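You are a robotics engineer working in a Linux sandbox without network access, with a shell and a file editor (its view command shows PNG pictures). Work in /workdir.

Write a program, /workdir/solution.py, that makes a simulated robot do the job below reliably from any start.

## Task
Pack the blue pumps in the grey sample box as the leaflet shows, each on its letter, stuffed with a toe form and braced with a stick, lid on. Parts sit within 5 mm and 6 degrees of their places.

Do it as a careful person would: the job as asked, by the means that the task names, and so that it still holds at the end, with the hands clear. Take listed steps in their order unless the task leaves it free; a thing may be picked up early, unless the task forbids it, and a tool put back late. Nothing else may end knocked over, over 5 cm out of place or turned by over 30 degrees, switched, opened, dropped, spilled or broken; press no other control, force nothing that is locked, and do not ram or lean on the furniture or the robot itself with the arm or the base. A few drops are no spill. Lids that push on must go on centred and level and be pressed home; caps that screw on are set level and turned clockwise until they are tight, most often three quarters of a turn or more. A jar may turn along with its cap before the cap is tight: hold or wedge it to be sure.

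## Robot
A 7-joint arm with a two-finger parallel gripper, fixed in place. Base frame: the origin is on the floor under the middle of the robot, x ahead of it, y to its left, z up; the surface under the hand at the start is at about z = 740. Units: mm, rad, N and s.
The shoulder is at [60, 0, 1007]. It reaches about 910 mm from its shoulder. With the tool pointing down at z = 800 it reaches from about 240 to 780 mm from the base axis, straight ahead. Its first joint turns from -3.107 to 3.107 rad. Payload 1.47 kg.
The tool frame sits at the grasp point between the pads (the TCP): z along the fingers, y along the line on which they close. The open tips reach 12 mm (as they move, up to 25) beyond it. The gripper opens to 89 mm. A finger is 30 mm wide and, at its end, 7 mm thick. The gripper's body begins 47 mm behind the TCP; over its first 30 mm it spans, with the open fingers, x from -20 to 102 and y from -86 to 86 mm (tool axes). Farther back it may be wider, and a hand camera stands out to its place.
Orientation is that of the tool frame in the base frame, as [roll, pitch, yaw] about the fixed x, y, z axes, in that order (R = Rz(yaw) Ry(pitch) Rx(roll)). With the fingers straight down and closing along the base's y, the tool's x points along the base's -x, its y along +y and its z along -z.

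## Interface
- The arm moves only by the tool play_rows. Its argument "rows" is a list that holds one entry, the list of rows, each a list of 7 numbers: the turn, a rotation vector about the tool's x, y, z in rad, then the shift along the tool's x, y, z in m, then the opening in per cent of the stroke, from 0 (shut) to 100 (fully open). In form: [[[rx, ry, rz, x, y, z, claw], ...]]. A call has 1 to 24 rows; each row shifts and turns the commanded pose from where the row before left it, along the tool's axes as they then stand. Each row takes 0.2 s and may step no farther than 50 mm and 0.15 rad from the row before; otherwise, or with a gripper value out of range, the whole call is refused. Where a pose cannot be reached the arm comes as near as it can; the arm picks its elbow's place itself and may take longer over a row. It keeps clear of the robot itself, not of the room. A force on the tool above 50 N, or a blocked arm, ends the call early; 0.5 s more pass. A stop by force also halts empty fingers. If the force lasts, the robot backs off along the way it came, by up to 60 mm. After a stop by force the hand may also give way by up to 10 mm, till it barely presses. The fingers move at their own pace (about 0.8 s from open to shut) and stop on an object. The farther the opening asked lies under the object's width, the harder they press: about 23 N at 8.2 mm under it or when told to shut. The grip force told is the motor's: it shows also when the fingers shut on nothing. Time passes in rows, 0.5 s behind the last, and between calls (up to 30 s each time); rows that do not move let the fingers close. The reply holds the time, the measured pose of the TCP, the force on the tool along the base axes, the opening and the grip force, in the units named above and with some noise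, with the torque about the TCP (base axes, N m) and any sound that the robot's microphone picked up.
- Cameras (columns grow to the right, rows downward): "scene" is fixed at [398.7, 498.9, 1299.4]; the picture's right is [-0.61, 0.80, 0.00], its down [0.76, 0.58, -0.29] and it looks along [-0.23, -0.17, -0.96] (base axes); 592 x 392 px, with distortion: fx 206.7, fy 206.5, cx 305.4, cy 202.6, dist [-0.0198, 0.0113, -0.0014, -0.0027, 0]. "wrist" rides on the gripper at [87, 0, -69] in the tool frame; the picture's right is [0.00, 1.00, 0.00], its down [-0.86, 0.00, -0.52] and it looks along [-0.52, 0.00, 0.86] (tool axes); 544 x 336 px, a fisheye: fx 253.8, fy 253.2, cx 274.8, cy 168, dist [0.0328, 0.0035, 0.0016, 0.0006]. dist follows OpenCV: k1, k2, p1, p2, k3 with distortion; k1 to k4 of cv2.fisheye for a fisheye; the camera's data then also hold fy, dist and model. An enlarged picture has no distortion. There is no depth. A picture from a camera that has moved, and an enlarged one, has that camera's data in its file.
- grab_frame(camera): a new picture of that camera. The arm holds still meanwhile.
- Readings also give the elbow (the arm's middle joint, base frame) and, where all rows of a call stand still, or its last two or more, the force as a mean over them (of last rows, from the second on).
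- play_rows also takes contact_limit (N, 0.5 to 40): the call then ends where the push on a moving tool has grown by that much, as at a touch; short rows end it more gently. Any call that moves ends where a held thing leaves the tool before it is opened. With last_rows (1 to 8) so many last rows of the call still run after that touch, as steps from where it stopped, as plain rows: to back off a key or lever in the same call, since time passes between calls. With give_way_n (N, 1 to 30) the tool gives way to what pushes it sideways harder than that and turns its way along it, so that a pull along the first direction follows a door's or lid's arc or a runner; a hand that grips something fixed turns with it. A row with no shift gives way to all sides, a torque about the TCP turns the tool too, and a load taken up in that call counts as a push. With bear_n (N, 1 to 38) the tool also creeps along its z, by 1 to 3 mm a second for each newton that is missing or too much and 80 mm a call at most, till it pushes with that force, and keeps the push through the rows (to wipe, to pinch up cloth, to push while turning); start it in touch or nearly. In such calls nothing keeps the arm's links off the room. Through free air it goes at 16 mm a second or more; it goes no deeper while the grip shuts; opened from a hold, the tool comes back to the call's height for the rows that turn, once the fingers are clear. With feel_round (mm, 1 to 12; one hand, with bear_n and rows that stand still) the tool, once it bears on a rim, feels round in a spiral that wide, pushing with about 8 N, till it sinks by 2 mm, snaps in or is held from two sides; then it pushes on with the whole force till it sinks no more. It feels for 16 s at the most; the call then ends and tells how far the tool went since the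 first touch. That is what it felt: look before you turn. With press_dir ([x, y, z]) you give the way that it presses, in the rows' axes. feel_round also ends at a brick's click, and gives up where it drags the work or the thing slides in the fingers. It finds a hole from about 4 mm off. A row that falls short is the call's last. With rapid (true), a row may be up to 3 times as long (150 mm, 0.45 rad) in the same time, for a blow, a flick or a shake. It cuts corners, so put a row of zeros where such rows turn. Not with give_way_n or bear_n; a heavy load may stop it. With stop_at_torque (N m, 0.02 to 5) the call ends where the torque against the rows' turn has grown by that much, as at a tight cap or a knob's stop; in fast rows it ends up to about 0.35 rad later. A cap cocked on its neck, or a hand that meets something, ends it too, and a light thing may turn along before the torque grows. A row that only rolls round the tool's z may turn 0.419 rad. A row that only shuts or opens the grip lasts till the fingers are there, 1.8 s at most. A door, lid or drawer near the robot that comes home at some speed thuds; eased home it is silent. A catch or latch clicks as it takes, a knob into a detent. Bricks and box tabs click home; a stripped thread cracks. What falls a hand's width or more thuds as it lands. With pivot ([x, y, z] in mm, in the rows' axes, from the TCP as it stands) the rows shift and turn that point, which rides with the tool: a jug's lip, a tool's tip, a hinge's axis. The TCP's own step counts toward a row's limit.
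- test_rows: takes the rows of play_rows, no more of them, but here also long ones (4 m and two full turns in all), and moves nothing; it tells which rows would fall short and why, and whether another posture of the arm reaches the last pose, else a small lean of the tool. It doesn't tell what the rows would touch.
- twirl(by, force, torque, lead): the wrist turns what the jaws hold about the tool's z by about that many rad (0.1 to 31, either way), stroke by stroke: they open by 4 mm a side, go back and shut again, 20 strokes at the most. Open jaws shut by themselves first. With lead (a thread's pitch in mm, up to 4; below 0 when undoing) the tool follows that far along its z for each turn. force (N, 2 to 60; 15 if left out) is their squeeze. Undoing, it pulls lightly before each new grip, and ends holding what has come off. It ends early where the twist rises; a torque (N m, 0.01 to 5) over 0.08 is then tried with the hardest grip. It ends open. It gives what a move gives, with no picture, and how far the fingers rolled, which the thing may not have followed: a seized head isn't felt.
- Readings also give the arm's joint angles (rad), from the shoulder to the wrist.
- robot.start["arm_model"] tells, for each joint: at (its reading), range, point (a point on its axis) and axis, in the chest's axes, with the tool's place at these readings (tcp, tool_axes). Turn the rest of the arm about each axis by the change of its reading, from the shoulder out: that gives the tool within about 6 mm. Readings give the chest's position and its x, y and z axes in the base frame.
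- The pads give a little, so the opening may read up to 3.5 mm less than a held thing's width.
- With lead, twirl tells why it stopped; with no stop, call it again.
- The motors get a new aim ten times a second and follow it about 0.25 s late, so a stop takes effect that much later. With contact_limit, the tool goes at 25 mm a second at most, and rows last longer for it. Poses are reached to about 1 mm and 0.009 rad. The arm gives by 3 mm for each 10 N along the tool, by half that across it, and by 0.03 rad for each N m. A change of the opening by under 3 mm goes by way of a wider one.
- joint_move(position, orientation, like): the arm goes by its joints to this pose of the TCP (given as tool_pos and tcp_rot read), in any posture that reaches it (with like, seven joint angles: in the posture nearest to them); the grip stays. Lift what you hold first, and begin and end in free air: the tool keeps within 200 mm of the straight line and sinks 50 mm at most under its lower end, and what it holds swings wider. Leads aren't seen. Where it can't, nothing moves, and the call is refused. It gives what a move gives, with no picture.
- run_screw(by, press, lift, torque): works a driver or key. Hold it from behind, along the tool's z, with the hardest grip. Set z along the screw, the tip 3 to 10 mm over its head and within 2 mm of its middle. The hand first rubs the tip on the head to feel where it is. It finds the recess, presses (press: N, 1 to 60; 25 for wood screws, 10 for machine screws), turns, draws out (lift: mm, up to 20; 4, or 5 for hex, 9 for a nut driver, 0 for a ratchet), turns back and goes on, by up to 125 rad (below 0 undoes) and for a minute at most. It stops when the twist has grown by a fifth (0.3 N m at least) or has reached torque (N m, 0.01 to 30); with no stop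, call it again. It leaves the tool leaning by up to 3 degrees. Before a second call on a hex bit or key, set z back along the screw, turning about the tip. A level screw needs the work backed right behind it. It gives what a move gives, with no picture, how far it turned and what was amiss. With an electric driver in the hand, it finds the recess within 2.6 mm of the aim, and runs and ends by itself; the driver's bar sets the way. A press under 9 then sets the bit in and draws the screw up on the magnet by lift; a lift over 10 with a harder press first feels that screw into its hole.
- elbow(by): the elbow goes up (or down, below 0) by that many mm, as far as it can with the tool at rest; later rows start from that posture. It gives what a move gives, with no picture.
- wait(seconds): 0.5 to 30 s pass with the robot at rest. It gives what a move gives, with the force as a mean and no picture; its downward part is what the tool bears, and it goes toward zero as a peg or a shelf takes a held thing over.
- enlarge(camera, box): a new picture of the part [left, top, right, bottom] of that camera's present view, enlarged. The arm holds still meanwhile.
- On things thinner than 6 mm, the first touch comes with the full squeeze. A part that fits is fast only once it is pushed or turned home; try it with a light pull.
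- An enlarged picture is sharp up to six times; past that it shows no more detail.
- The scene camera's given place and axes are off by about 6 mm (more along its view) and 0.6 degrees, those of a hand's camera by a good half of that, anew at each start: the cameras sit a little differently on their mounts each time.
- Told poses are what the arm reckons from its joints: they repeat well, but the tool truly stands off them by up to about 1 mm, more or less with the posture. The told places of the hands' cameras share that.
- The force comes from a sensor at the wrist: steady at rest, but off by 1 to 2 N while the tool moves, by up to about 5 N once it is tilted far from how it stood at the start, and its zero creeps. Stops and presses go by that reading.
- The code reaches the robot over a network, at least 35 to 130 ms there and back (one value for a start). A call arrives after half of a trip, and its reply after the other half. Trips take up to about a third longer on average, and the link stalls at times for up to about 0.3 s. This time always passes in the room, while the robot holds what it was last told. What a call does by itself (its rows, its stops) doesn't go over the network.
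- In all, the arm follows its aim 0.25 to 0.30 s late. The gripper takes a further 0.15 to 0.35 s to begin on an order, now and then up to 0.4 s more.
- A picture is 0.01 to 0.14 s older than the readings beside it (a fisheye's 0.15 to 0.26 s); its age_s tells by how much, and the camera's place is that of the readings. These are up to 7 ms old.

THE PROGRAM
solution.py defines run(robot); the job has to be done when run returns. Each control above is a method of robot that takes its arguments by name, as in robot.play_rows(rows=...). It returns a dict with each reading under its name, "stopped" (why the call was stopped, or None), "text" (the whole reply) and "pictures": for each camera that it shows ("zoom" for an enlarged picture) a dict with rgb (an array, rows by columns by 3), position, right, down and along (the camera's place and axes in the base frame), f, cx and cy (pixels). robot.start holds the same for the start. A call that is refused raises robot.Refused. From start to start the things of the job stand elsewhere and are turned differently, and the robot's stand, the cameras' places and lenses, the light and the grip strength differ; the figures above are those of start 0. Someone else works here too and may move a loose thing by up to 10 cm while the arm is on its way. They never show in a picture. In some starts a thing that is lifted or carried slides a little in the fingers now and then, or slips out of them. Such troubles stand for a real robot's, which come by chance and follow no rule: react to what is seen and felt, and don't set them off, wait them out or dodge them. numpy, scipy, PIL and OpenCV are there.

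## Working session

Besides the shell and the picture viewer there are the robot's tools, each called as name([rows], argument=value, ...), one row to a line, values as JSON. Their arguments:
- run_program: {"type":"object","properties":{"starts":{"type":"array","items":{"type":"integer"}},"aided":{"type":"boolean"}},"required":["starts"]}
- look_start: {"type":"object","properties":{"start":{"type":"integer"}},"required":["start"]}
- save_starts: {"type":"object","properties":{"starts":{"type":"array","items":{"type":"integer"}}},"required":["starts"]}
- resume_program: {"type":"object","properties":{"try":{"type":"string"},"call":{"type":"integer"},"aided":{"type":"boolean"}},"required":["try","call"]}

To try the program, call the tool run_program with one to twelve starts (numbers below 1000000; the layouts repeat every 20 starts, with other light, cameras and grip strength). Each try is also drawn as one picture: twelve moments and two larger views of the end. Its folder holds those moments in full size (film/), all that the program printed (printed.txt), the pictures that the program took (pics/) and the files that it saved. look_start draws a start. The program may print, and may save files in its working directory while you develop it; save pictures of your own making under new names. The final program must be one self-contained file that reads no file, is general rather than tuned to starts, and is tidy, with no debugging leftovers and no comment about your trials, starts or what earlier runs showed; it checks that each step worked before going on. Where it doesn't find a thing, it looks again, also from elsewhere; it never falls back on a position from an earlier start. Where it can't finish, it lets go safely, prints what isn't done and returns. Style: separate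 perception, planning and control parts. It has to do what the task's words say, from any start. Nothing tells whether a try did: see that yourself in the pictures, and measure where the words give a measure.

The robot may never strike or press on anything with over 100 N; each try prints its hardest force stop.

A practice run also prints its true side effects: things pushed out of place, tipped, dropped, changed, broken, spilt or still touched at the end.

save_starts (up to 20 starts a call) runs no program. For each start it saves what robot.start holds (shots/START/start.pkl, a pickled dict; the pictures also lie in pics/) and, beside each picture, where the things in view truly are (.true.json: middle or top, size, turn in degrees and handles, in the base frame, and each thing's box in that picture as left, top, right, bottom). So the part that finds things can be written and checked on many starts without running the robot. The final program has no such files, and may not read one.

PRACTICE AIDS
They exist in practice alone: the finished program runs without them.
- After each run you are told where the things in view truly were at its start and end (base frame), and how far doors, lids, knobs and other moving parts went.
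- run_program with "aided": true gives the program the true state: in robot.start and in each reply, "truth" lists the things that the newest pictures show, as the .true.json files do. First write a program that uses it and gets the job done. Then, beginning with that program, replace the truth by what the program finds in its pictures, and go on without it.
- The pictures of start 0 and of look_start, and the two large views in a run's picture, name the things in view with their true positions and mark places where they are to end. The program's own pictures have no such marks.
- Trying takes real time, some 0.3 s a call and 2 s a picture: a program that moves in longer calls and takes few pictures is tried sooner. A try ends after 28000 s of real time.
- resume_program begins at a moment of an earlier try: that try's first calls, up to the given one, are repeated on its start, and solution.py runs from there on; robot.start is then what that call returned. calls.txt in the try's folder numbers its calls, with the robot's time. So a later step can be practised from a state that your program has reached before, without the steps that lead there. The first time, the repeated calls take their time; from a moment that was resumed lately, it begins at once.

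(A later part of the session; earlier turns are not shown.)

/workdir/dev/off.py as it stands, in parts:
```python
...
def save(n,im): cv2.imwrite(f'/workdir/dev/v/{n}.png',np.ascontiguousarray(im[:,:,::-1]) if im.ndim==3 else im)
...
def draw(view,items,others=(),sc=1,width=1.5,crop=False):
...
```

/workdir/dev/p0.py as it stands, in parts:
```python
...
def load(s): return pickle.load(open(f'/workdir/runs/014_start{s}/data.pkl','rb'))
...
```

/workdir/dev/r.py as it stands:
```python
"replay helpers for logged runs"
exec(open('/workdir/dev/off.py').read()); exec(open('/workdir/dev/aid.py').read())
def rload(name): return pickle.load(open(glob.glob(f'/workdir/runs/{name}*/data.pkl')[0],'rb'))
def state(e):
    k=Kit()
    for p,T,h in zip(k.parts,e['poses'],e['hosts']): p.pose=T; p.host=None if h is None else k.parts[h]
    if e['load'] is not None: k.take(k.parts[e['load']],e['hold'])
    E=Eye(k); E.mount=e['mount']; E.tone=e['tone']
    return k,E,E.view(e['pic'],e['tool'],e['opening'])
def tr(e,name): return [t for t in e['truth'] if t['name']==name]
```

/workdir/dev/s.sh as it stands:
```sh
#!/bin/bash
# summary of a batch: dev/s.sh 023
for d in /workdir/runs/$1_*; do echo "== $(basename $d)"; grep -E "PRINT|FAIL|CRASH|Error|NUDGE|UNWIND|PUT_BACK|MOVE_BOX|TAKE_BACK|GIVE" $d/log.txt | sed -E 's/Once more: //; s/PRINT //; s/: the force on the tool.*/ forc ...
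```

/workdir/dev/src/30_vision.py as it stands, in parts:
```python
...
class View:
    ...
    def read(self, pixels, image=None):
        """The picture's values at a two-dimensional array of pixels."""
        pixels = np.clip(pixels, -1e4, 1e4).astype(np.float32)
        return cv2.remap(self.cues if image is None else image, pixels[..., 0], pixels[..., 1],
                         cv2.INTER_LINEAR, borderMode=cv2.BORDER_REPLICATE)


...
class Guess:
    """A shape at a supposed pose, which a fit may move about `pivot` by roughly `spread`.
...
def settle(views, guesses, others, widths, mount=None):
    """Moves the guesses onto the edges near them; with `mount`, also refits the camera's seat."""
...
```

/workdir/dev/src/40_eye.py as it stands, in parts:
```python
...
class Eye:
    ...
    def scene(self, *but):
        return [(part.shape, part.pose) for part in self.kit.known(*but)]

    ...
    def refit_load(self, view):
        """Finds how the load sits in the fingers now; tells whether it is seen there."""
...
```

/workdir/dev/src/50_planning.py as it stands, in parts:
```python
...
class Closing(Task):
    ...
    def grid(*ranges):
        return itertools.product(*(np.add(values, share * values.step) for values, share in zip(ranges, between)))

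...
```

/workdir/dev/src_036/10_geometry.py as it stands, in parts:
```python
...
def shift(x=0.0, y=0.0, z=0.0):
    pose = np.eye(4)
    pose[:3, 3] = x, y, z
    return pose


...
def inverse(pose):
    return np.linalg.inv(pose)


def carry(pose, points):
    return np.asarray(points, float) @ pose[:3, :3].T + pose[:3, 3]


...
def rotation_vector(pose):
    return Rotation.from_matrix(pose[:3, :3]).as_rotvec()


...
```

run_program(starts=[115,116,117,118,119,120,121,122,123,124,125,112], aided=true)

```text
start 115: the program ran to its end; ended at 491 s after 238 calls; force stops 0; side effects: bp stick1 is still touched; picture: runs/049_start115/film.png
truly, at the start (base frame, mm): sample box middle [364.0, 357.0, 787.0], turned -44.0 degrees; sample box lid middle [146.0, 537.0, 756.0], turned 44.0 degrees; box divider middle [257.0, 251.0, 775.0], turned -48.0 degrees; left blue pump middle [550.0, 111.0, 781.0], turned -135.0 degrees; pulp toe form middle [560.0, 251.0, 755.0], turned -147.0 degrees; shoe stick middle [665.0, 263.0, 759.0], turned -142.0 degrees; right blue pump middle [473.0, 41.0, 781.0], turned -132.0 degrees; pulp toe form middle [638.0, 147.0, 755.0], turned -131.0 degrees; shoe stick middle [698.0, 289.0, 759.0], turned -142.0 degrees; drying sachet middle [713.0, 116.0, 748.0], turned -27.0 degrees; heel tip carton middle [297.0, 696.0, 752.0], turned -123.0 degrees; leaflet middle [510.0, 510.0, 963.0], turned -45.0 degrees; stick rest middle [682.0, 276.0, 750.0], turned -52.0 degrees
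truly, at the end (base frame, mm): sample box middle [179.0, 463.0, 787.0], turned -62.0 degrees; sample box lid middle [38.0, 677.0, 756.0], turned 29.0 degrees; box divider middle [167.0, 485.0, 777.0], turned 119.0 degrees; left blue pump middle [204.0, 504.0, 783.0], turned -151.0 degrees; pulp toe form middle [97.0, 510.0, 763.0], turned 28.0 degrees; shoe stick middle [190.0, 533.0, 780.0], turned -149.0 degrees; right blue pump middle [123.0, 460.0, 783.0], turned 29.0 degrees; pulp toe form middle [232.0, 457.0, 763.0], turned -150.0 degrees; shoe stick middle [672.0, 267.0, 859.0], turned -146.0 degrees; drying sachet middle [713.0, 116.0, 748.0], turned -27.0 degrees; heel tip carton middle [297.0, 696.0, 752.0], turned -123.0 degrees; stick rest middle [681.0, 276.0, 750.0], turned -52.0 degrees; leaflet middle [510.0, 510.0, 963.0], turned -45.0 degrees; flannel middle [742.0, -97.0, 757.0], its own corners [[656.0, -161.0, 742.0], [757.0, -135.0, 742.0], [834.0, -45.0, 741.0], [714.0, -35.0, 741.0]], 23% lying open

start 116: the program ran to its end; ended at 641 s after 305 calls; force stops 0; side effects: none; picture: runs/049_start116/film.png
truly, at the start (base frame, mm): sample box middle [505.0, 15.0, 787.0], turned -90.0 degrees; sample box lid middle [486.0, 314.0, 756.0], turned -6.0 degrees; box divider middle [361.0, 6.0, 775.0], turned -89.0 degrees; left blue pump middle [468.0, -314.0, 781.0], turned -180.0 degrees; pulp toe form middle [575.0, -245.0, 755.0], turned -170.0 degrees; shoe stick middle [666.0, -283.0, 759.0], turned 161.0 degrees; right blue pump middle [379.0, -314.0, 781.0], turned -180.0 degrees; pulp toe form middle [562.0, -329.0, 755.0], turned -180.0 degrees; shoe stick middle [706.0, -297.0, 759.0], turned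 161.0 degrees; drying sachet middle [550.0, -403.0, 748.0], turned -69.0 degrees; heel tip carton middle [744.0, 319.0, 752.0], turned 160.0 degrees; leaflet middle [722.0, 0.0, 963.0], turned -90.0 degrees
truly, at the end (base frame, mm): sample box middle [505.0, 16.0, 787.0], turned -90.0 degrees; sample box lid middle [506.0, 18.0, 820.0], turned -90.0 degrees; leaflet middle [722.0, 0.0, 963.0], turned -90.0 degrees; stick rest middle [685.0, -290.0, 750.0], turned -109.0 degrees
truly, parts that move: pink shoebox right inner wall turns from 90 (shut) to 0 (open) degrees: 0 at the start, 0 to 0 on the way, 0 at the end; pink shoebox right wall top turns from 90 (shut) to 0 (open) degrees: 0 at the start, 0 to 0 on the way, 0 at the end; pink shoebox right outer wall turns from 90 (shut) to 0 (open) degrees: -0 at the start, -0 to -0 on the way, -0 at the end

start 117: the program ran to its end; ended at 669 s after 314 calls; force stops 0; side effects: none; picture: runs/049_start117/film.png
truly, at the start (base frame, mm): sample box middle [373.0, 374.0, 787.0], turned -41.0 degrees; sample box lid middle [105.0, 599.0, 756.0], turned 47.0 degrees; box divider middle [275.0, 239.0, 775.0], turned -45.0 degrees; left blue pump middle [569.0, 106.0, 781.0], turned -135.0 degrees; pulp toe form middle [559.0, 252.0, 755.0], turned -148.0 degrees; shoe stick middle [684.0, 254.0, 759.0], turned -133.0 degrees; right blue pump middle [473.0, 50.0, 781.0], turned -134.0 degrees; pulp toe form middle [634.0, 197.0, 755.0], turned -118.0 degrees; shoe stick middle [713.0, 284.0, 759.0], turned -133.0 degrees; drying sachet middle [703.0, 125.0, 748.0], turned -53.0 degrees; heel tip carton middle [280.0, 738.0, 752.0], turned -107.0 degrees; stick rest middle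 [698.0, 269.0, 750.0], turned -43.0 degrees; flannel middle [742.0, -97.0, 757.0], its own corners [[656.0, -161.0, 742.0], [757.0, -135.0, 742.0], [834.0, -45.0, 741.0], [714.0, -35.0, 741.0]], 23% lying open
truly, at the end (base frame, mm): sample box middle [370.0, 378.0, 787.0], turned -42.0 degrees; sample box lid middle [373.0, 378.0, 820.0], turned -42.0 degrees; leaflet middle [510.0, 510.0, 963.0], turned -45.0 degrees; stick rest middle [698.0, 269.0, 750.0], turned -43.0 degrees
truly, parts that move: pink shoebox right inner wall turns from 90 (shut) to 0 (open) degrees: 0 at the start, 0 to 0 on the way, 0 at the end; pink shoebox right wall top turns from 90 (shut) to 0 (open) degrees: 0 at the start, 0 to 0 on the way, 0 at the end

start 118: the program ran to its end; ended at 815 s after 388 calls; force stops 0; side effects: none; picture: runs/049_start118/film.png
truly, at the start (base frame, mm): sample box middle [363.0, 376.0, 787.0], turned -43.0 degrees; sample box lid middle [117.0, 581.0, 756.0], turned 48.0 degrees; box divider middle [235.0, 272.0, 775.0], turned -39.0 degrees; left blue pump middle [553.0, 109.0, 781.0], turned -135.0 degrees; pulp toe form middle [547.0, 248.0, 755.0], turned -132.0 degrees; shoe stick middle [681.0, 215.0, 759.0], turned -127.0 degrees; right blue pump middle [468.0, 38.0, 781.0], turned -137.0 degrees; pulp toe form middle [601.0, 188.0, 755.0], turned -134.0 degrees; shoe stick middle [706.0, 249.0, 759.0], turned -127.0 degrees; drying sachet middle [691.0, 94.0, 748.0], turned -61.0 degrees; heel tip carton middle [329.0, 699.0, 752.0], turned -109.0 degrees; leaflet middle [510.0, 510.0, 963.0], turned -45.0 degrees; stick rest middle [693.0, 232.0, 750.0], turned -37.0 degrees
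truly, at the end (base frame, mm): sample box middle [358.0, 384.0, 787.0], turned -41.0 degrees; sample box lid middle [356.0, 385.0, 820.0], turned -41.0 degrees; leaflet middle [510.0, 510.0, 963.0], turned -45.0 degrees; stick rest middle [693.0, 232.0, 750.0], turned -37.0 degrees
truly, parts that move: pink shoebox right inner wall turns from 90 (shut) to 0 (open) degrees: 0 at the start, 0 to 0 on the way, 0 at the end; pink shoebox right wall top turns from 90 (shut) to 0 (open) degrees: 0 at the start, 0 to 0 on the way, 0 at the end

start 119: the program ran to its end; ended at 687 s after 311 calls; force stops 0; side effects: none; picture: runs/049_start119/film.png
truly, at the start (base frame, mm): sample box middle [523.0, -2.0, 787.0], turned -94.0 degrees; sample box lid middle [495.0, 344.0, 756.0], turned -2.0 degrees; box divider middle [355.0, -36.0, 775.0], turned -90.0 degrees; left blue pump middle [473.0, -320.0, 781.0], turned 178.0 degrees; pulp toe form middle [561.0, -253.0, 755.0], turned 178.0 degrees; shoe stick middle [625.0, -357.0, 759.0], turned 179.0 degrees; right blue pump middle [360.0, -305.0, 781.0], turned -179.0 degrees; pulp toe form middle [558.0, -357.0, 755.0], turned -176.0 degrees; shoe stick middle [667.0, -358.0, 759.0], turned 179.0 degrees; drying sachet middle [556.0, -425.0, 748.0], turned -90.0 degrees; heel tip carton middle [710.0, 298.0, 752.0], turned -154.0 degrees
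truly, at the end (base frame, mm): sample box middle [523.0, -2.0, 787.0], turned -94.0 degrees; sample box lid middle [521.0, 0.0, 820.0], turned -94.0 degrees; leaflet middle [722.0, 0.0, 963.0], turned -90.0 degrees; stick rest middle [645.0, -357.0, 750.0], turned -91.0 degrees
truly, parts that move: pink shoebox right inner wall turns from 90 (shut) to 0 (open) degrees: 0 at the start, 0 to 0 on the way, 0 at the end; pink shoebox right wall top turns from 90 (shut) to 0 (open) degrees: 0 at the start, 0 to 0 on the way, 0 at the end; pink shoebox right outer wall turns from 90 (shut) to 0 (open) degrees: -0 at the start, -0 to -0 on the way, -0 at the end

start 120: the program ran to its end; ended at 740 s after 346 calls; force stops 0; side effects: none; picture: runs/049_start120/film.png
truly, at the start (base frame, mm): sample box middle [365.0, 390.0, 787.0], turned -45.0 degrees; sample box lid middle [126.0, 577.0, 756.0], turned 44.0 degrees; box divider middle [252.0, 272.0, 775.0], turned -44.0 degrees; left blue pump middle [553.0, 119.0, 781.0], turned -136.0 degrees; pulp toe form middle [548.0, 238.0, 755.0], turned -130.0 degrees; shoe stick middle [721.0, 229.0, 759.0], turned -96.0 degrees; right blue pump middle [487.0, 27.0, 781.0], turned -131.0 degrees; pulp toe form middle [630.0, 157.0, 755.0], turned -135.0 degrees; shoe stick middle [726.0, 271.0, 759.0], turned -96.0 degrees; drying sachet middle [700.0, 94.0, 748.0], turned -37.0 degrees; heel tip carton middle [300.0, 748.0, 752.0], turned -111.0 degrees; leaflet middle [510.0, 510.0, 963.0], turned -45.0 degrees
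truly, at the end (base frame, mm): sample box lid middle [362.0, 396.0, 820.0], turned -45.0 degrees; leaflet middle [510.0, 510.0, 963.0], turned -45.0 degrees; stick rest middle [724.0, 249.0, 750.0], turned -6.0 degrees
truly, parts that move: pink shoebox right inner wall turns from 90 (shut) to 0 (open) degrees: 0 at the start, 0 to 0 on the way, 0 at the end; pink shoebox right wall top turns from 90 (shut) to 0 (open) degrees: 0 at the start, 0 to 0 on the way, 0 at the end; pink shoebox right outer wall turns from 90 (shut) to 0 (open) degrees: -0 at the start, -0 to -0 on the way, -0 at the end

start 121: the program ran to its end; ended at 711 s after 332 calls; force stops 0; side effects: none; picture: runs/049_start121/film.png
truly, at the start (base frame, mm): sample box middle [522.0, -7.0, 787.0], turned -90.0 degrees; sample box lid middle [501.0, 333.0, 756.0], turned 3.0 degrees; box divider middle [360.0, 45.0, 775.0], turned -93.0 degrees; left blue pump middle [468.0, -314.0, 781.0], turned 180.0 degrees; pulp toe form middle [559.0, -215.0, 755.0], turned -179.0 degrees; shoe stick middle [634.0, -359.0, 759.0], turned -166.0 degrees; right blue pump middle [364.0, -326.0, 781.0], turned 177.0 degrees; pulp toe form middle [556.0, -334.0, 755.0], turned -180.0 degrees; shoe stick middle [675.0, -349.0, 759.0], turned -166.0 degrees; drying sachet middle [547.0, -405.0, 748.0], turned -89.0 degrees
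truly, at the end (base frame, mm): sample box middle [522.0, -7.0, 787.0], turned -90.0 degrees; sample box lid middle [524.0, -7.0, 820.0], turned -90.0 degrees; leaflet middle [722.0, 0.0, 963.0], turned -90.0 degrees; stick rest middle [655.0, -354.0, 750.0], turned -77.0 degrees
truly, parts that move: pink shoebox right inner wall turns from 90 (shut) to 0 (open) degrees: 0 at the start, 0 to 0 on the way, 0 at the end; pink shoebox right wall top turns from 90 (shut) to 0 (open) degrees: 0 at the start, 0 to 0 on the way, 0 at the end; pink shoebox right outer wall turns from 90 (shut) to 0 (open) degrees: -0 at the start, -0 to -0 on the way, -0 at the end

start 122: the program ran to its end; ended at 604 s after 281 calls; force stops 0; side effects: none; picture: runs/049_start122/film.png
truly, at the start (base frame, mm): sample box middle [520.0, 17.0, 787.0], turned -84.0 degrees; sample box lid middle [496.0, 322.0, 756.0], turned -7.0 degrees; box divider middle [355.0, 35.0, 775.0], turned -93.0 degrees; left blue pump middle [470.0, -320.0, 781.0], turned 178.0 degrees; pulp toe form middle [584.0, -228.0, 755.0], turned 168.0 degrees; shoe stick middle [674.0, -299.0, 759.0], turned 165.0 degrees; right blue pump middle [362.0, -311.0, 781.0], turned 179.0 degrees; pulp toe form middle [577.0, -315.0, 755.0], turned 167.0 degrees; shoe stick middle [714.0, -310.0, 759.0], turned 165.0 degrees; drying sachet middle [564.0, -408.0, 748.0], turned -76.0 degrees; leaflet middle [722.0, 0.0, 963.0], turned -90.0 degrees; stick rest middle [694.0, -305.0, 750.0], turned -105.0 degrees
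truly, at the end (base frame, mm): sample box middle [520.0, 17.0, 787.0], turned -84.0 degrees; sample box lid middle [422.0, 336.0, 756.0], turned -4.0 degrees; box divider middle [519.0, 40.0, 777.0], turned 96.0 degrees; left blue pump middle [560.0, 44.0, 783.0], turned -173.0 degrees; pulp toe form middle [462.0, 88.0, 763.0], turned 7.0 degrees; shoe stick middle [558.0, 79.0, 780.0], turned -171.0 degrees; right blue pump middle [468.0, 36.0, 783.0], turned 6.0 degrees; pulp toe form middle [568.0, -9.0, 763.0], turned -172.0 degrees; shoe stick middle [473.0, 2.0, 780.0], turned 8.0 degrees; drying sachet middle [493.0, -120.0, 800.0], turned -85.0 degrees; heel tip carton middle [576.0, -112.0, 804.0], turned 96.0 degrees; leaflet middle [722.0, 0.0, 963.0], turned -90.0 degrees; stick rest middle [693.0, -304.0, 750.0], turned -105.0 degrees

start 123: the program ran to its end; ended at 687 s after 320 calls; force stops 0; side effects: none; picture: runs/049_start123/film.png
truly, at the start (base frame, mm): sample box middle [524.0, 9.0, 787.0], turned -86.0 degrees; sample box lid middle [510.0, 289.0, 756.0], turned 1.0 degrees; box divider middle [355.0, 30.0, 775.0], turned -88.0 degrees; left blue pump middle [470.0, -307.0, 781.0], turned 179.0 degrees; pulp toe form middle [571.0, -218.0, 755.0], turned 167.0 degrees; shoe stick middle [662.0, -293.0, 759.0], turned 169.0 degrees; right blue pump middle [368.0, -325.0, 781.0], turned -179.0 degrees; pulp toe form middle [558.0, -347.0, 755.0], turned 169.0 degrees; shoe stick middle [703.0, -300.0, 759.0], turned 169.0 degrees; drying sachet middle [557.0, -421.0, 748.0], turned -83.0 degrees; heel tip carton middle [741.0, 251.0, 752.0], turned -163.0 degrees; leaflet middle [722.0, 0.0, 963.0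], turned -90.0 degrees
truly, at the end (base frame, mm): sample box middle [524.0, 9.0, 787.0], turned -86.0 degrees; sample box lid middle [523.0, 10.0, 820.0], turned -86.0 degrees; leaflet middle [722.0, 0.0, 963.0], turned -90.0 degrees; stick rest middle [682.0, -296.0, 750.0], turned -101.0 degrees
truly, parts that move: pink shoebox right inner wall turns from 90 (shut) to 0 (open) degrees: 0 at the start, 0 to 0 on the way, 0 at the end; pink shoebox right wall top turns from 90 (shut) to 0 (open) degrees: 0 at the start, 0 to 0 on the way, 0 at the end; pink shoebox right outer wall turns from 90 (shut) to 0 (open) degrees: -0 at the start, -0 to -0 on the way, -0 at the end

start 124: the program ran to its end; ended at 836 s after 395 calls; force stops 0; side effects: none; picture: runs/049_start124/film.png
truly, at the start (base frame, mm): sample box middle [336.0, 393.0, 787.0], turned -52.0 degrees; sample box lid middle [112.0, 579.0, 756.0], turned 45.0 degrees; box divider middle [239.0, 251.0, 775.0], turned -45.0 degrees; left blue pump middle [558.0, 108.0, 781.0], turned -135.0 degrees; pulp toe form middle [569.0, 226.0, 755.0], turned -140.0 degrees; shoe stick middle [661.0, 238.0, 759.0], turned -129.0 degrees; right blue pump middle [474.0, 46.0, 781.0], turned -142.0 degrees; pulp toe form middle [655.0, 142.0, 755.0], turned -139.0 degrees; shoe stick middle [687.0, 271.0, 759.0], turned -129.0 degrees; drying sachet middle [715.0, 108.0, 748.0], turned -54.0 degrees; heel tip carton middle [291.0, 752.0, 752.0], turned -145.0 degrees; leaflet middle [510.0, 511.0, 963.0], turned -45.0 degrees
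truly, at the end (base frame, mm): sample box lid middle [336.0, 391.0, 820.0], turned -38.0 degrees; leaflet middle [510.0, 511.0, 963.0], turned -45.0 degrees; stick rest middle [674.0, 254.0, 750.0], turned -39.0 degrees
truly, parts that move: pink shoebox right inner wall turns from 90 (shut) to 0 (open) degrees: 0 at the start, 0 to 0 on the way, 0 at the end; pink shoebox right wall top turns from 90 (shut) to 0 (open) degrees: 0 at the start, 0 to 0 on the way, 0 at the end; pink shoebox right outer wall turns from 90 (shut) to 0 (open) degrees: -0 at the start, -0 to -0 on the way, -0 at the end

start 125: the program ran to its end; ended at 713 s after 336 calls; force stops 0; side effects: none; picture: runs/049_start125/film.png
truly, at the start (base frame, mm): sample box middle [336.0, 394.0, 787.0], turned -50.0 degrees; sample box lid middle [124.0, 598.0, 756.0], turned 42.0 degrees; box divider middle [262.0, 244.0, 775.0], turned -46.0 degrees; left blue pump middle [553.0, 109.0, 781.0], turned -135.0 degrees; pulp toe form middle [540.0, 254.0, 755.0], turned -145.0 degrees; shoe stick middle [669.0, 262.0, 759.0], turned -147.0 degrees; right blue pump middle [490.0, 46.0, 781.0], turned -135.0 degrees; pulp toe form middle [611.0, 194.0, 755.0], turned -114.0 degrees; shoe stick middle [705.0, 285.0, 759.0], turned -147.0 degrees; drying sachet middle [720.0, 126.0, 748.0], turned -39.0 degrees; heel tip carton middle [291.0, 744.0, 752.0], turned -118.0 degrees; flannel middle [742.0, -97.0, 757.0], its own corners [[656.0, -161.0, 742.0], [757.0, -135.0, 742.0], [834.0, -45.0, 741.0], [714.0, -35.0, 741.0]], 23% lying open
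truly, at the end (base frame, mm): sample box lid middle [326.0, 366.0, 820.0], turned -52.0 degrees; leaflet middle [510.0, 510.0, 963.0], turned -45.0 degrees; stick rest middle [688.0, 274.0, 750.0], turned -57.0 degrees
truly, parts that move: pink shoebox right inner wall turns from 90 (shut) to 0 (open) degrees: 0 at the start, 0 to 0 on the way, 0 at the end; pink shoebox right wall top turns from 90 (shut) to 0 (open) degrees: 0 at the start, 0 to 0 on the way, 0 at the end

start 112: the program ran to its end; ended at 676 s after 313 calls; force stops 0; side effects: none; picture: runs/049_start112/film.png
truly, at the start (base frame, mm): sample box middle [370.0, 357.0, 787.0], turned -41.0 degrees; sample box lid middle [126.0, 592.0, 756.0], turned 48.0 degrees; box divider middle [247.0, 264.0, 775.0], turned -46.0 degrees; left blue pump middle [553.0, 109.0, 781.0], turned -135.0 degrees; pulp toe form middle [572.0, 232.0, 755.0], turned -134.0 degrees; shoe stick middle [716.0, 201.0, 759.0], turned -128.0 degrees; right blue pump middle [478.0, 37.0, 781.0], turned -134.0 degrees; pulp toe form middle [632.0, 156.0, 755.0], turned -143.0 degrees; shoe stick middle [742.0, 235.0, 759.0], turned -128.0 degrees; drying sachet middle [694.0, 99.0, 748.0], turned -46.0 degrees; heel tip carton middle [332.0, 695.0, 752.0], turned -147.0 degrees; leaflet middle [510.0, 510.0, 963.0], turned -45.0 degrees
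truly, at the end (base frame, mm): sample box middle [370.0, 357.0, 787.0], turned -41.0 degrees; sample box lid middle [368.0, 357.0, 820.0], turned -41.0 degrees; leaflet middle [510.0, 510.0, 963.0], turned -45.0 degrees; stick rest middle [729.0, 217.0, 750.0], turned -38.0 degrees
truly, parts that move: pink shoebox right inner wall turns from 90 (shut) to 0 (open) degrees: 0 at the start, 0 to 0 on the way, 0 at the end; pink shoebox right wall top turns from 90 (shut) to 0 (open) degrees: 0 at the start, 0 to 0 on the way, 0 at the end; pink shoebox right outer wall turns from 90 (shut) to 0 (open) degrees: -0 at the start, -0 to -0 on the way, -0 at the end
```

```bash
cd /workdir; dev/s.sh 049 130 14
```

```text
== 049_start112
[638|297] NUDGE_LID 
== 049_start115
[65|32] the divider does not sit well in the fingers.
[67|33] PUT_BACK 
[89|44] the divider is not where it was.
[314|155] the toe form does not go in.
[430|205] stopped in row 5 force
[436|209] stopped in row 6 force
[442|213] stopped in row 6 force
[448|217] stopped in row 6 force
[454|222] the box is not where it was.
[461|227] the box is not where it was.
[469|232] the stick does not sit well in the fingers.
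[469|232] Not done: the stick is not packed. Still out of the box: lid, stick, carton, sachet.
[469|232] GIVE_UP 
[472|233] PUT_BACK 
== 049_start116
[142|70] #19 still right pump FAIL m0.03 n204 c0.12 (53.6,33.0,-0.5,-7.1|t0/0) fit(53.8,33.6,-0.5,-8.2|t0/0)
[142|70] the right pump is not under the hand.
[146|73] the right pump is not where it was.
[598|286] NUDGE_LID 
== 049_start117
[630|297] NUDGE_LID 
== 049_start118
[112|56] stopped in row 18: the held thing left the tool
[125|65] the box is not where it was.
[412|202] MOVE_BOX 
[428|209] #51 still box FAIL m0.29 n211 c0.23 (-0.9,0.1,0.0,0.1|t0/0) fit(-1.1,0.0,0.0,0.0|t0/0)
[518|251] #60 still carton FAIL m0.00 n110 c0.05 (22.1,-44.8,0.0,-1.5|t0/0) fit(22.1,-44.5,0.0,-1.7|t0/0)
[518|251] the carton is not under the hand.
[532|256] the carton is not where it was.
[710|341] #81 still lid FAIL m0.26 n60 c0.09 (-0.7,1.2,0.0,-0.2|t0/0) fit(1.6,-1.3,0.0,-0.7|t0/0)
[710|341] the lid is not under the hand.
[777|372] NUDGE_LID 
== 049_start119
[646|294] NUDGE_LID 
== 049_start120
[392|181] the stick does not go in.
[410|191] the stick does not go in.
[683|321] NUDGE_LID 
[703|330] NUDGE_LID 
== 049_start121
[626|288] the lid does not go in.
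[655|305] NUDGE_LID 
[678|315] NUDGE_LID 
== 049_start122
[461|211] UNWIND [-130 -66 165 47 -47 84 103] -> [ 19 4 8 110 -1 66 76]
[502|229] the lid is not where it was.
[603|281] the lid cannot be gripped where it lies.
[603|281] the lid cannot be gripped where it lies.
[603|281] the lid cannot be gripped where it lies.
[603|281] the lid cannot be gripped where it lies.
[603|281] the lid cannot be gripped where it lies.
[603|281] the lid cannot be gripped where it lies.
[603|281] the lid cannot be gripped where it lies.
[603|281] Not done: the lid is not packed. Still out of the box: lid.
[603|281] GIVE_UP 
== 049_start123
[647|303] NUDGE_LID 
== 049_start124
[370|169] stopped in row 1: the held thing left the tool
[418|193] the stick does not go in.
[459|215] TAKE_BACK stick
[471|221] the stick sits badly.
[495|233] MOVE_BOX 
[510|240] #58 still box FAIL m0.33 n232 c0.23 (-1.1,-0.5,0.0,0.1|t0/0) fit(-1.4,-1.0,0.0,0.2|t0/0)
[657|309] #73 still sachet FAIL m0.00 n127 c0.02 (-38.2,56.3,0.0,-6.3|t0/0) fit(-38.7,50.4,0.0,-17.3|t0/0)
[657|309] the sachet is not under the hand.
[663|313] the sachet is not where it was.
[797|379] NUDGE_LID 
== 049_start125
[49|21] the box is not where it was.
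[113|55] stopped in row 14: the held thing left the tool
[674|320] NUDGE_LID 
```

```bash
cd /workdir; sed -n '/^\[40[0-9]/,$p' runs/049_start115/log.txt | cut -c1-165 | head -60; echo; sed -n '/^\[4[4-9][0-9]/,$p' runs/049_start122/log.txt | cut -c1-140 | grep -v "SEATED\|track\|refit" | head -30
```

```text
[400|194]   #48 locat stick OK m0.85 n115 c0.88 (0.4,-0.3,0.0,-0.0|t0/9) 
[405|196]   #49 still stick OK m0.84 n127 c0.79 (0.4,-0.3,0.0,-0.0|t0/9) fit(-0.3,0.5,0.0,-0.1|t0/9)
[409|198]   shut 6.7
[416|200] DELIVER stick
[424|202]   SLIDE stick [-3.9 -0.2 37.3] at [ 219. -119.  112.] tilt 70
[424|202]   MOVED sample box [-51.  23.   0.] tilt 0
[424|202]   MOVED sample box lid [-18.  20.   0.] tilt 0
[424|202]   MOVED box divider [-49.  24.   0.] tilt 0
[424|202]   MOVED left blue pump [-47.  22.   0.] tilt 0
[424|202]   MOVED right blue pump [-52.  27.   0.] tilt 0
[427|203]   MOVED sample box [-76.  39.   0.] tilt 0
[427|203]   MOVED sample box lid [-53.  60.   0.] tilt 0
[427|203]   MOVED box divider [-74.  41.   0.] tilt 0
[427|203]   MOVED left blue pump [-70.  37.   0.] tilt 0
[427|203]   MOVED right blue pump [-78.  46.   0.] tilt 0
[430|205]   SLIDE stick [-4.7  0.2 -1.6] at [155. -26. 108.] tilt 56
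[430|205]   STOP row 5: the force on the tool changed by as much F [0.  0.5 0.1] w 6.7
[430|205] PRINT Once more: stopped in row 5: the force on the tool changed by as much as was asked; the co
[430|205] DELIVER stick
[436|209]   STOP row 6: the force on the tool changed by as much F [0.  0.8 0.5] w 6.7
[436|209] PRINT Once more: stopped in row 6: the force on the tool changed by as much as was asked; the co
[436|209] DELIVER stick
[442|213]   STOP row 6: the force on the tool changed by as much F [0.2 0.6 0.4] w 6.7
[442|213] PRINT Once more: stopped in row 6: the force on the tool changed by as much as was asked; the co
[442|213] DELIVER stick
[448|217]   STOP row 6: the force on the tool changed by as much F [-0.4  0.4  0.1] w 6.7
[448|217] PRINT Once more: stopped in row 6: the force on the tool changed by as much as was asked; the co
[448|217] DELIVER stick
[454|221]   short 2.6 0.009 q [ 20   7  37 122 -13  64 -70]
[454|221]   q [ 20   7  37 122 -13  64 -70] r 424
[454|222]   #50 locat box OK m0.65 n197 c0.66 (-0.3,-0.1,0.0,0.3|t0/0) 
[454|222] PRINT Once more: the box is not where it was.
[454|222] DELIVER stick
[458|224]   SLIDE stick [-9.4  0.1 -6.8] at [104. 108. 133.] tilt 33
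[458|224]   MOVED sample box [-58.  44.   0.] tilt 0
[458|224]   MOVED sample box lid [-37.  60.   0.] tilt 0
[458|224]   MOVED box divider [-57.  46.   0.] tilt 0
[458|224]   MOVED left blue pump [-55.  42.   0.] tilt 0
[458|224]   MOVED right blue pump [-59.  50.   0.] tilt 0
[461|226]   SLIDE stick [-5.1 -0.7 -8.6] at [106. 104. 117.] tilt 21
[461|226]   q [ 31  11  44 119 -10  67 -43] r 427
[461|227]   #51 locat box OK m0.63 n171 c0.57 (-0.3,-0.4,0.0,0.4|t0/0) 
[461|227] PRINT Once more: the box is not where it was.
[461|227] DELIVER stick
[469|232]   #52 locat box OK m0.69 n119 c0.51 (-0.2,-0.0,0.0,0.3|t0/0) 
[469|232]   #52 refit stick OK m0.34 n52 c0.14 (42.0,3.1,9.0,-6.9|t25/21) dh [13.4 -1.4  2.1] [ 0.7 34.3  7. ]
[469|232] PRINT Once more: the stick does not sit well in the fingers.
[469|232] PRINT Not done: the stick is not packed. Still out of the box: lid, stick, carton, sachet.
[469|232] GIVE_UP 
[472|233] PUT_BACK 
[484|236]   short 2.8 0.005 q [ 32  30 -23  72  11  80  63]
[491|238]   STOP row 11: the force on the tool changed by as muc F [ 0.1  0.5 -0.1] w 6.7
[491|238] END cpu 36

[441|205]   #51 locat lid OK m0.67 n172 c0.91 (2.8,1.3,0.0,-0.2|t0/0) 
[441|205] FETCH carton
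[441|205] DRAG carton
[461|211] UNWIND [-130  -66  165   47  -47   84  103] -> [ 19   4   8 110  -1  66  76]
[465|214]   #52 locat carton OK m0.79 n70 c0.80 (0.4,0.9,0.0,0.2|t0/0) 
[471|216]   #53 still carton OK m0.83 n108 c0.82 (0.4,0.9,0.0,0.2|t0/0) fit(0.4,0.2,0.0,0.0|t0/0)
[480|219]   MOVED sample box lid [-13.  10.   0.] tilt 0
[480|219]   MOVED heel tip carton [-64.  66.   1.] tilt 1
[480|219]   short 2.5 0.015 q [ 48  75  -6  45 -52  84 112]
[484|221]   short 4.6 0.023 q [ 51  78  -7  37 -51  89 110]
[494|225]   #54 locat carton OK m0.67 n45 c0.65 (-0.7,2.2,0.0,1.3|t0/0) 
[502|229]   #55 locat carton OK m0.83 n80 c0.85 (0.3,1.1,0.0,0.3|t0/0) 
[502|229]   #55 locat lid OK m0.62 n66 c0.79 (-71.8,-69.8,0.0,-89.8|t0/0) 
[502|229] PRINT Once more: the lid is not where it was.
[502|229] FETCH carton
[505|232]   #56 locat carton OK m0.81 n80 c0.85 (0.1,1.5,0.0,0.1|t0/0) 
[509|234]   #57 still carton OK m0.80 n106 c0.86 (0.1,1.5,0.0,0.1|t0/0) fit(0.3,2.3,0.0,0.0|t0/0)
[513|236]   shut 51.2
[519|238] DELIVER carton
[531|242]   short 2.5 0.007 q [  10   12  -19  112   -7   53 -101]
[533|244]   #59 locat box OK m0.57 n200 c0.62 (-1.0,-0.1,0.0,-0.2|t0/0) 
[540|247]   STOP row 12: the force on the tool changed by as muc F [-0.2 -0.9  0.4] w 51.2
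[545|251] FETCH sachet
[554|256]   #62 locat sachet OK m0.65 n94 c0.65 (-0.4,1.4,0.0,-0.4|t0/0) 
[558|258]   #63 still sachet OK m0.76 n124 c0.55 (-0.4,1.4,0.0,-0.4|t0/0) fit(0.1,1.3,0.0,-0.0|t0/0)
[562|260]   shut 50.1
[568|262] DELIVER sachet
[577|267]   #65 locat box OK m0.65 n184 c0.62 (-1.4,0.0,0.0,-0.2|t0/0) 
[585|271]   SLIDE sachet [-0.1  0.9  3.1] at [ 195. -121.   60.] tilt 0
[588|274] REVIEW 
```

```bash
cd /workdir && export OMP_NUM_THREADS=1 OPENBLAS_NUM_THREADS=1 && cat > /tmp/t.py <<'EOF'
exec(open('/workdir/dev/r.py').read())
D=rload('049_start115'); ims=[]
for i in (45,50,51,52):
    e=D[i]
    if e['load'] is None: continue
    k,E,v=state(e); h0=k.hold; load=k.load
    g=Guess(load.shape,h0,load.legible*(min(.7,load.shape.radius/180),.6,3,.03,.04,.03),shift(z=12),rides=True); settle([v],[g],E.scene(load),(2.5,1.4,.9)); r=E.refit_load(v)
    print(i,'firm',round(g.merit,2),g.seen,r,np.degrees(rotation_vector(k.hold@inverse(h0))),[(carry(inverse(v.tool),t['centre']).round(),t.get('tilt')) for t in tr(e,'shoe stick')],h0[:3,3])
    ims+=[draw(v,[(load.shape,v.tool@k.hold)],v.hand,sc=2)[60:600,340:760]]
save('a',grid(ims,4))
EOF
python3 /tmp/t.py; grep -h "SLIDE stick" runs/0[34]*/log.txt | sed -E 's/.*stick //' | awk '{print}' | tail -30 | cut -c1-70 | paste - - 
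```

```text
45 firm 0.81 62.400000000000006 True [-0.5 -0.9 -0. ] [(array([-19.,  -0.,  19.]), 9), (array([ 335., -126.,   96.]), 9)] [-20.   -0.   19.7]
50 firm 0.17 66.4 False [0. 0. 0.] [(array([182.,  66.,  65.]), 14), (array([-31.,  -0.,  53.]), 50)] [-20.   -0.   19.7]
51 firm 0.1 71.4 False [0. 0. 0.] [(array([121.,  85.,  72.]), 14), (array([-46.,  -0.,  38.]), 21)] [-20.   -0.   19.7]
52 firm 0.18 65.80000000000001 True [ 0.7 34.4  6.9] [(array([ 56., 105.,  80.]), 14), (array([-46.,  -0.,  38.]), 21)] [-20.   -0.   19.7]
[112.   21.5 108.8] at [ 288. -223.    4.] tilt 173	[-4.9 -0.8  0.6] at [ 288. -223.    4.] tilt 173
[ 0.8  0.1 -7.6] at [262.  95.  71.] tilt 153	[-0.1 -0.2  8.4] at [ 276. -216.    3.] tilt 171
[  1.3   9.  112.7] at [ 313. -324.    4.] tilt 6	[ 0.6 -0.9  3.2] at [175.  -3.  40.] tilt 14
[0.5 0.4 3. ] at [166. -10.  40.] tilt 29	[0.6 0.6 3. ] at [274.  75.  40.] tilt 29
[-3.9 -0.2 37.3] at [ 219. -119.  112.] tilt 70	[-4.7  0.2 -1.6] at [155. -26. 108.] tilt 56
[-9.4  0.1 -6.8] at [104. 108. 133.] tilt 33	[-5.1 -0.7 -8.6] at [106. 104. 117.] tilt 21
[ 1.2 -0.8  2.1] at [174.  -8.  40.] tilt 14	[ 17.8   0.  138.2] at [ 265. -339.    4.] tilt 11
[0.4 0.4 6. ] at [167.  38.  42.] tilt 11	
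```

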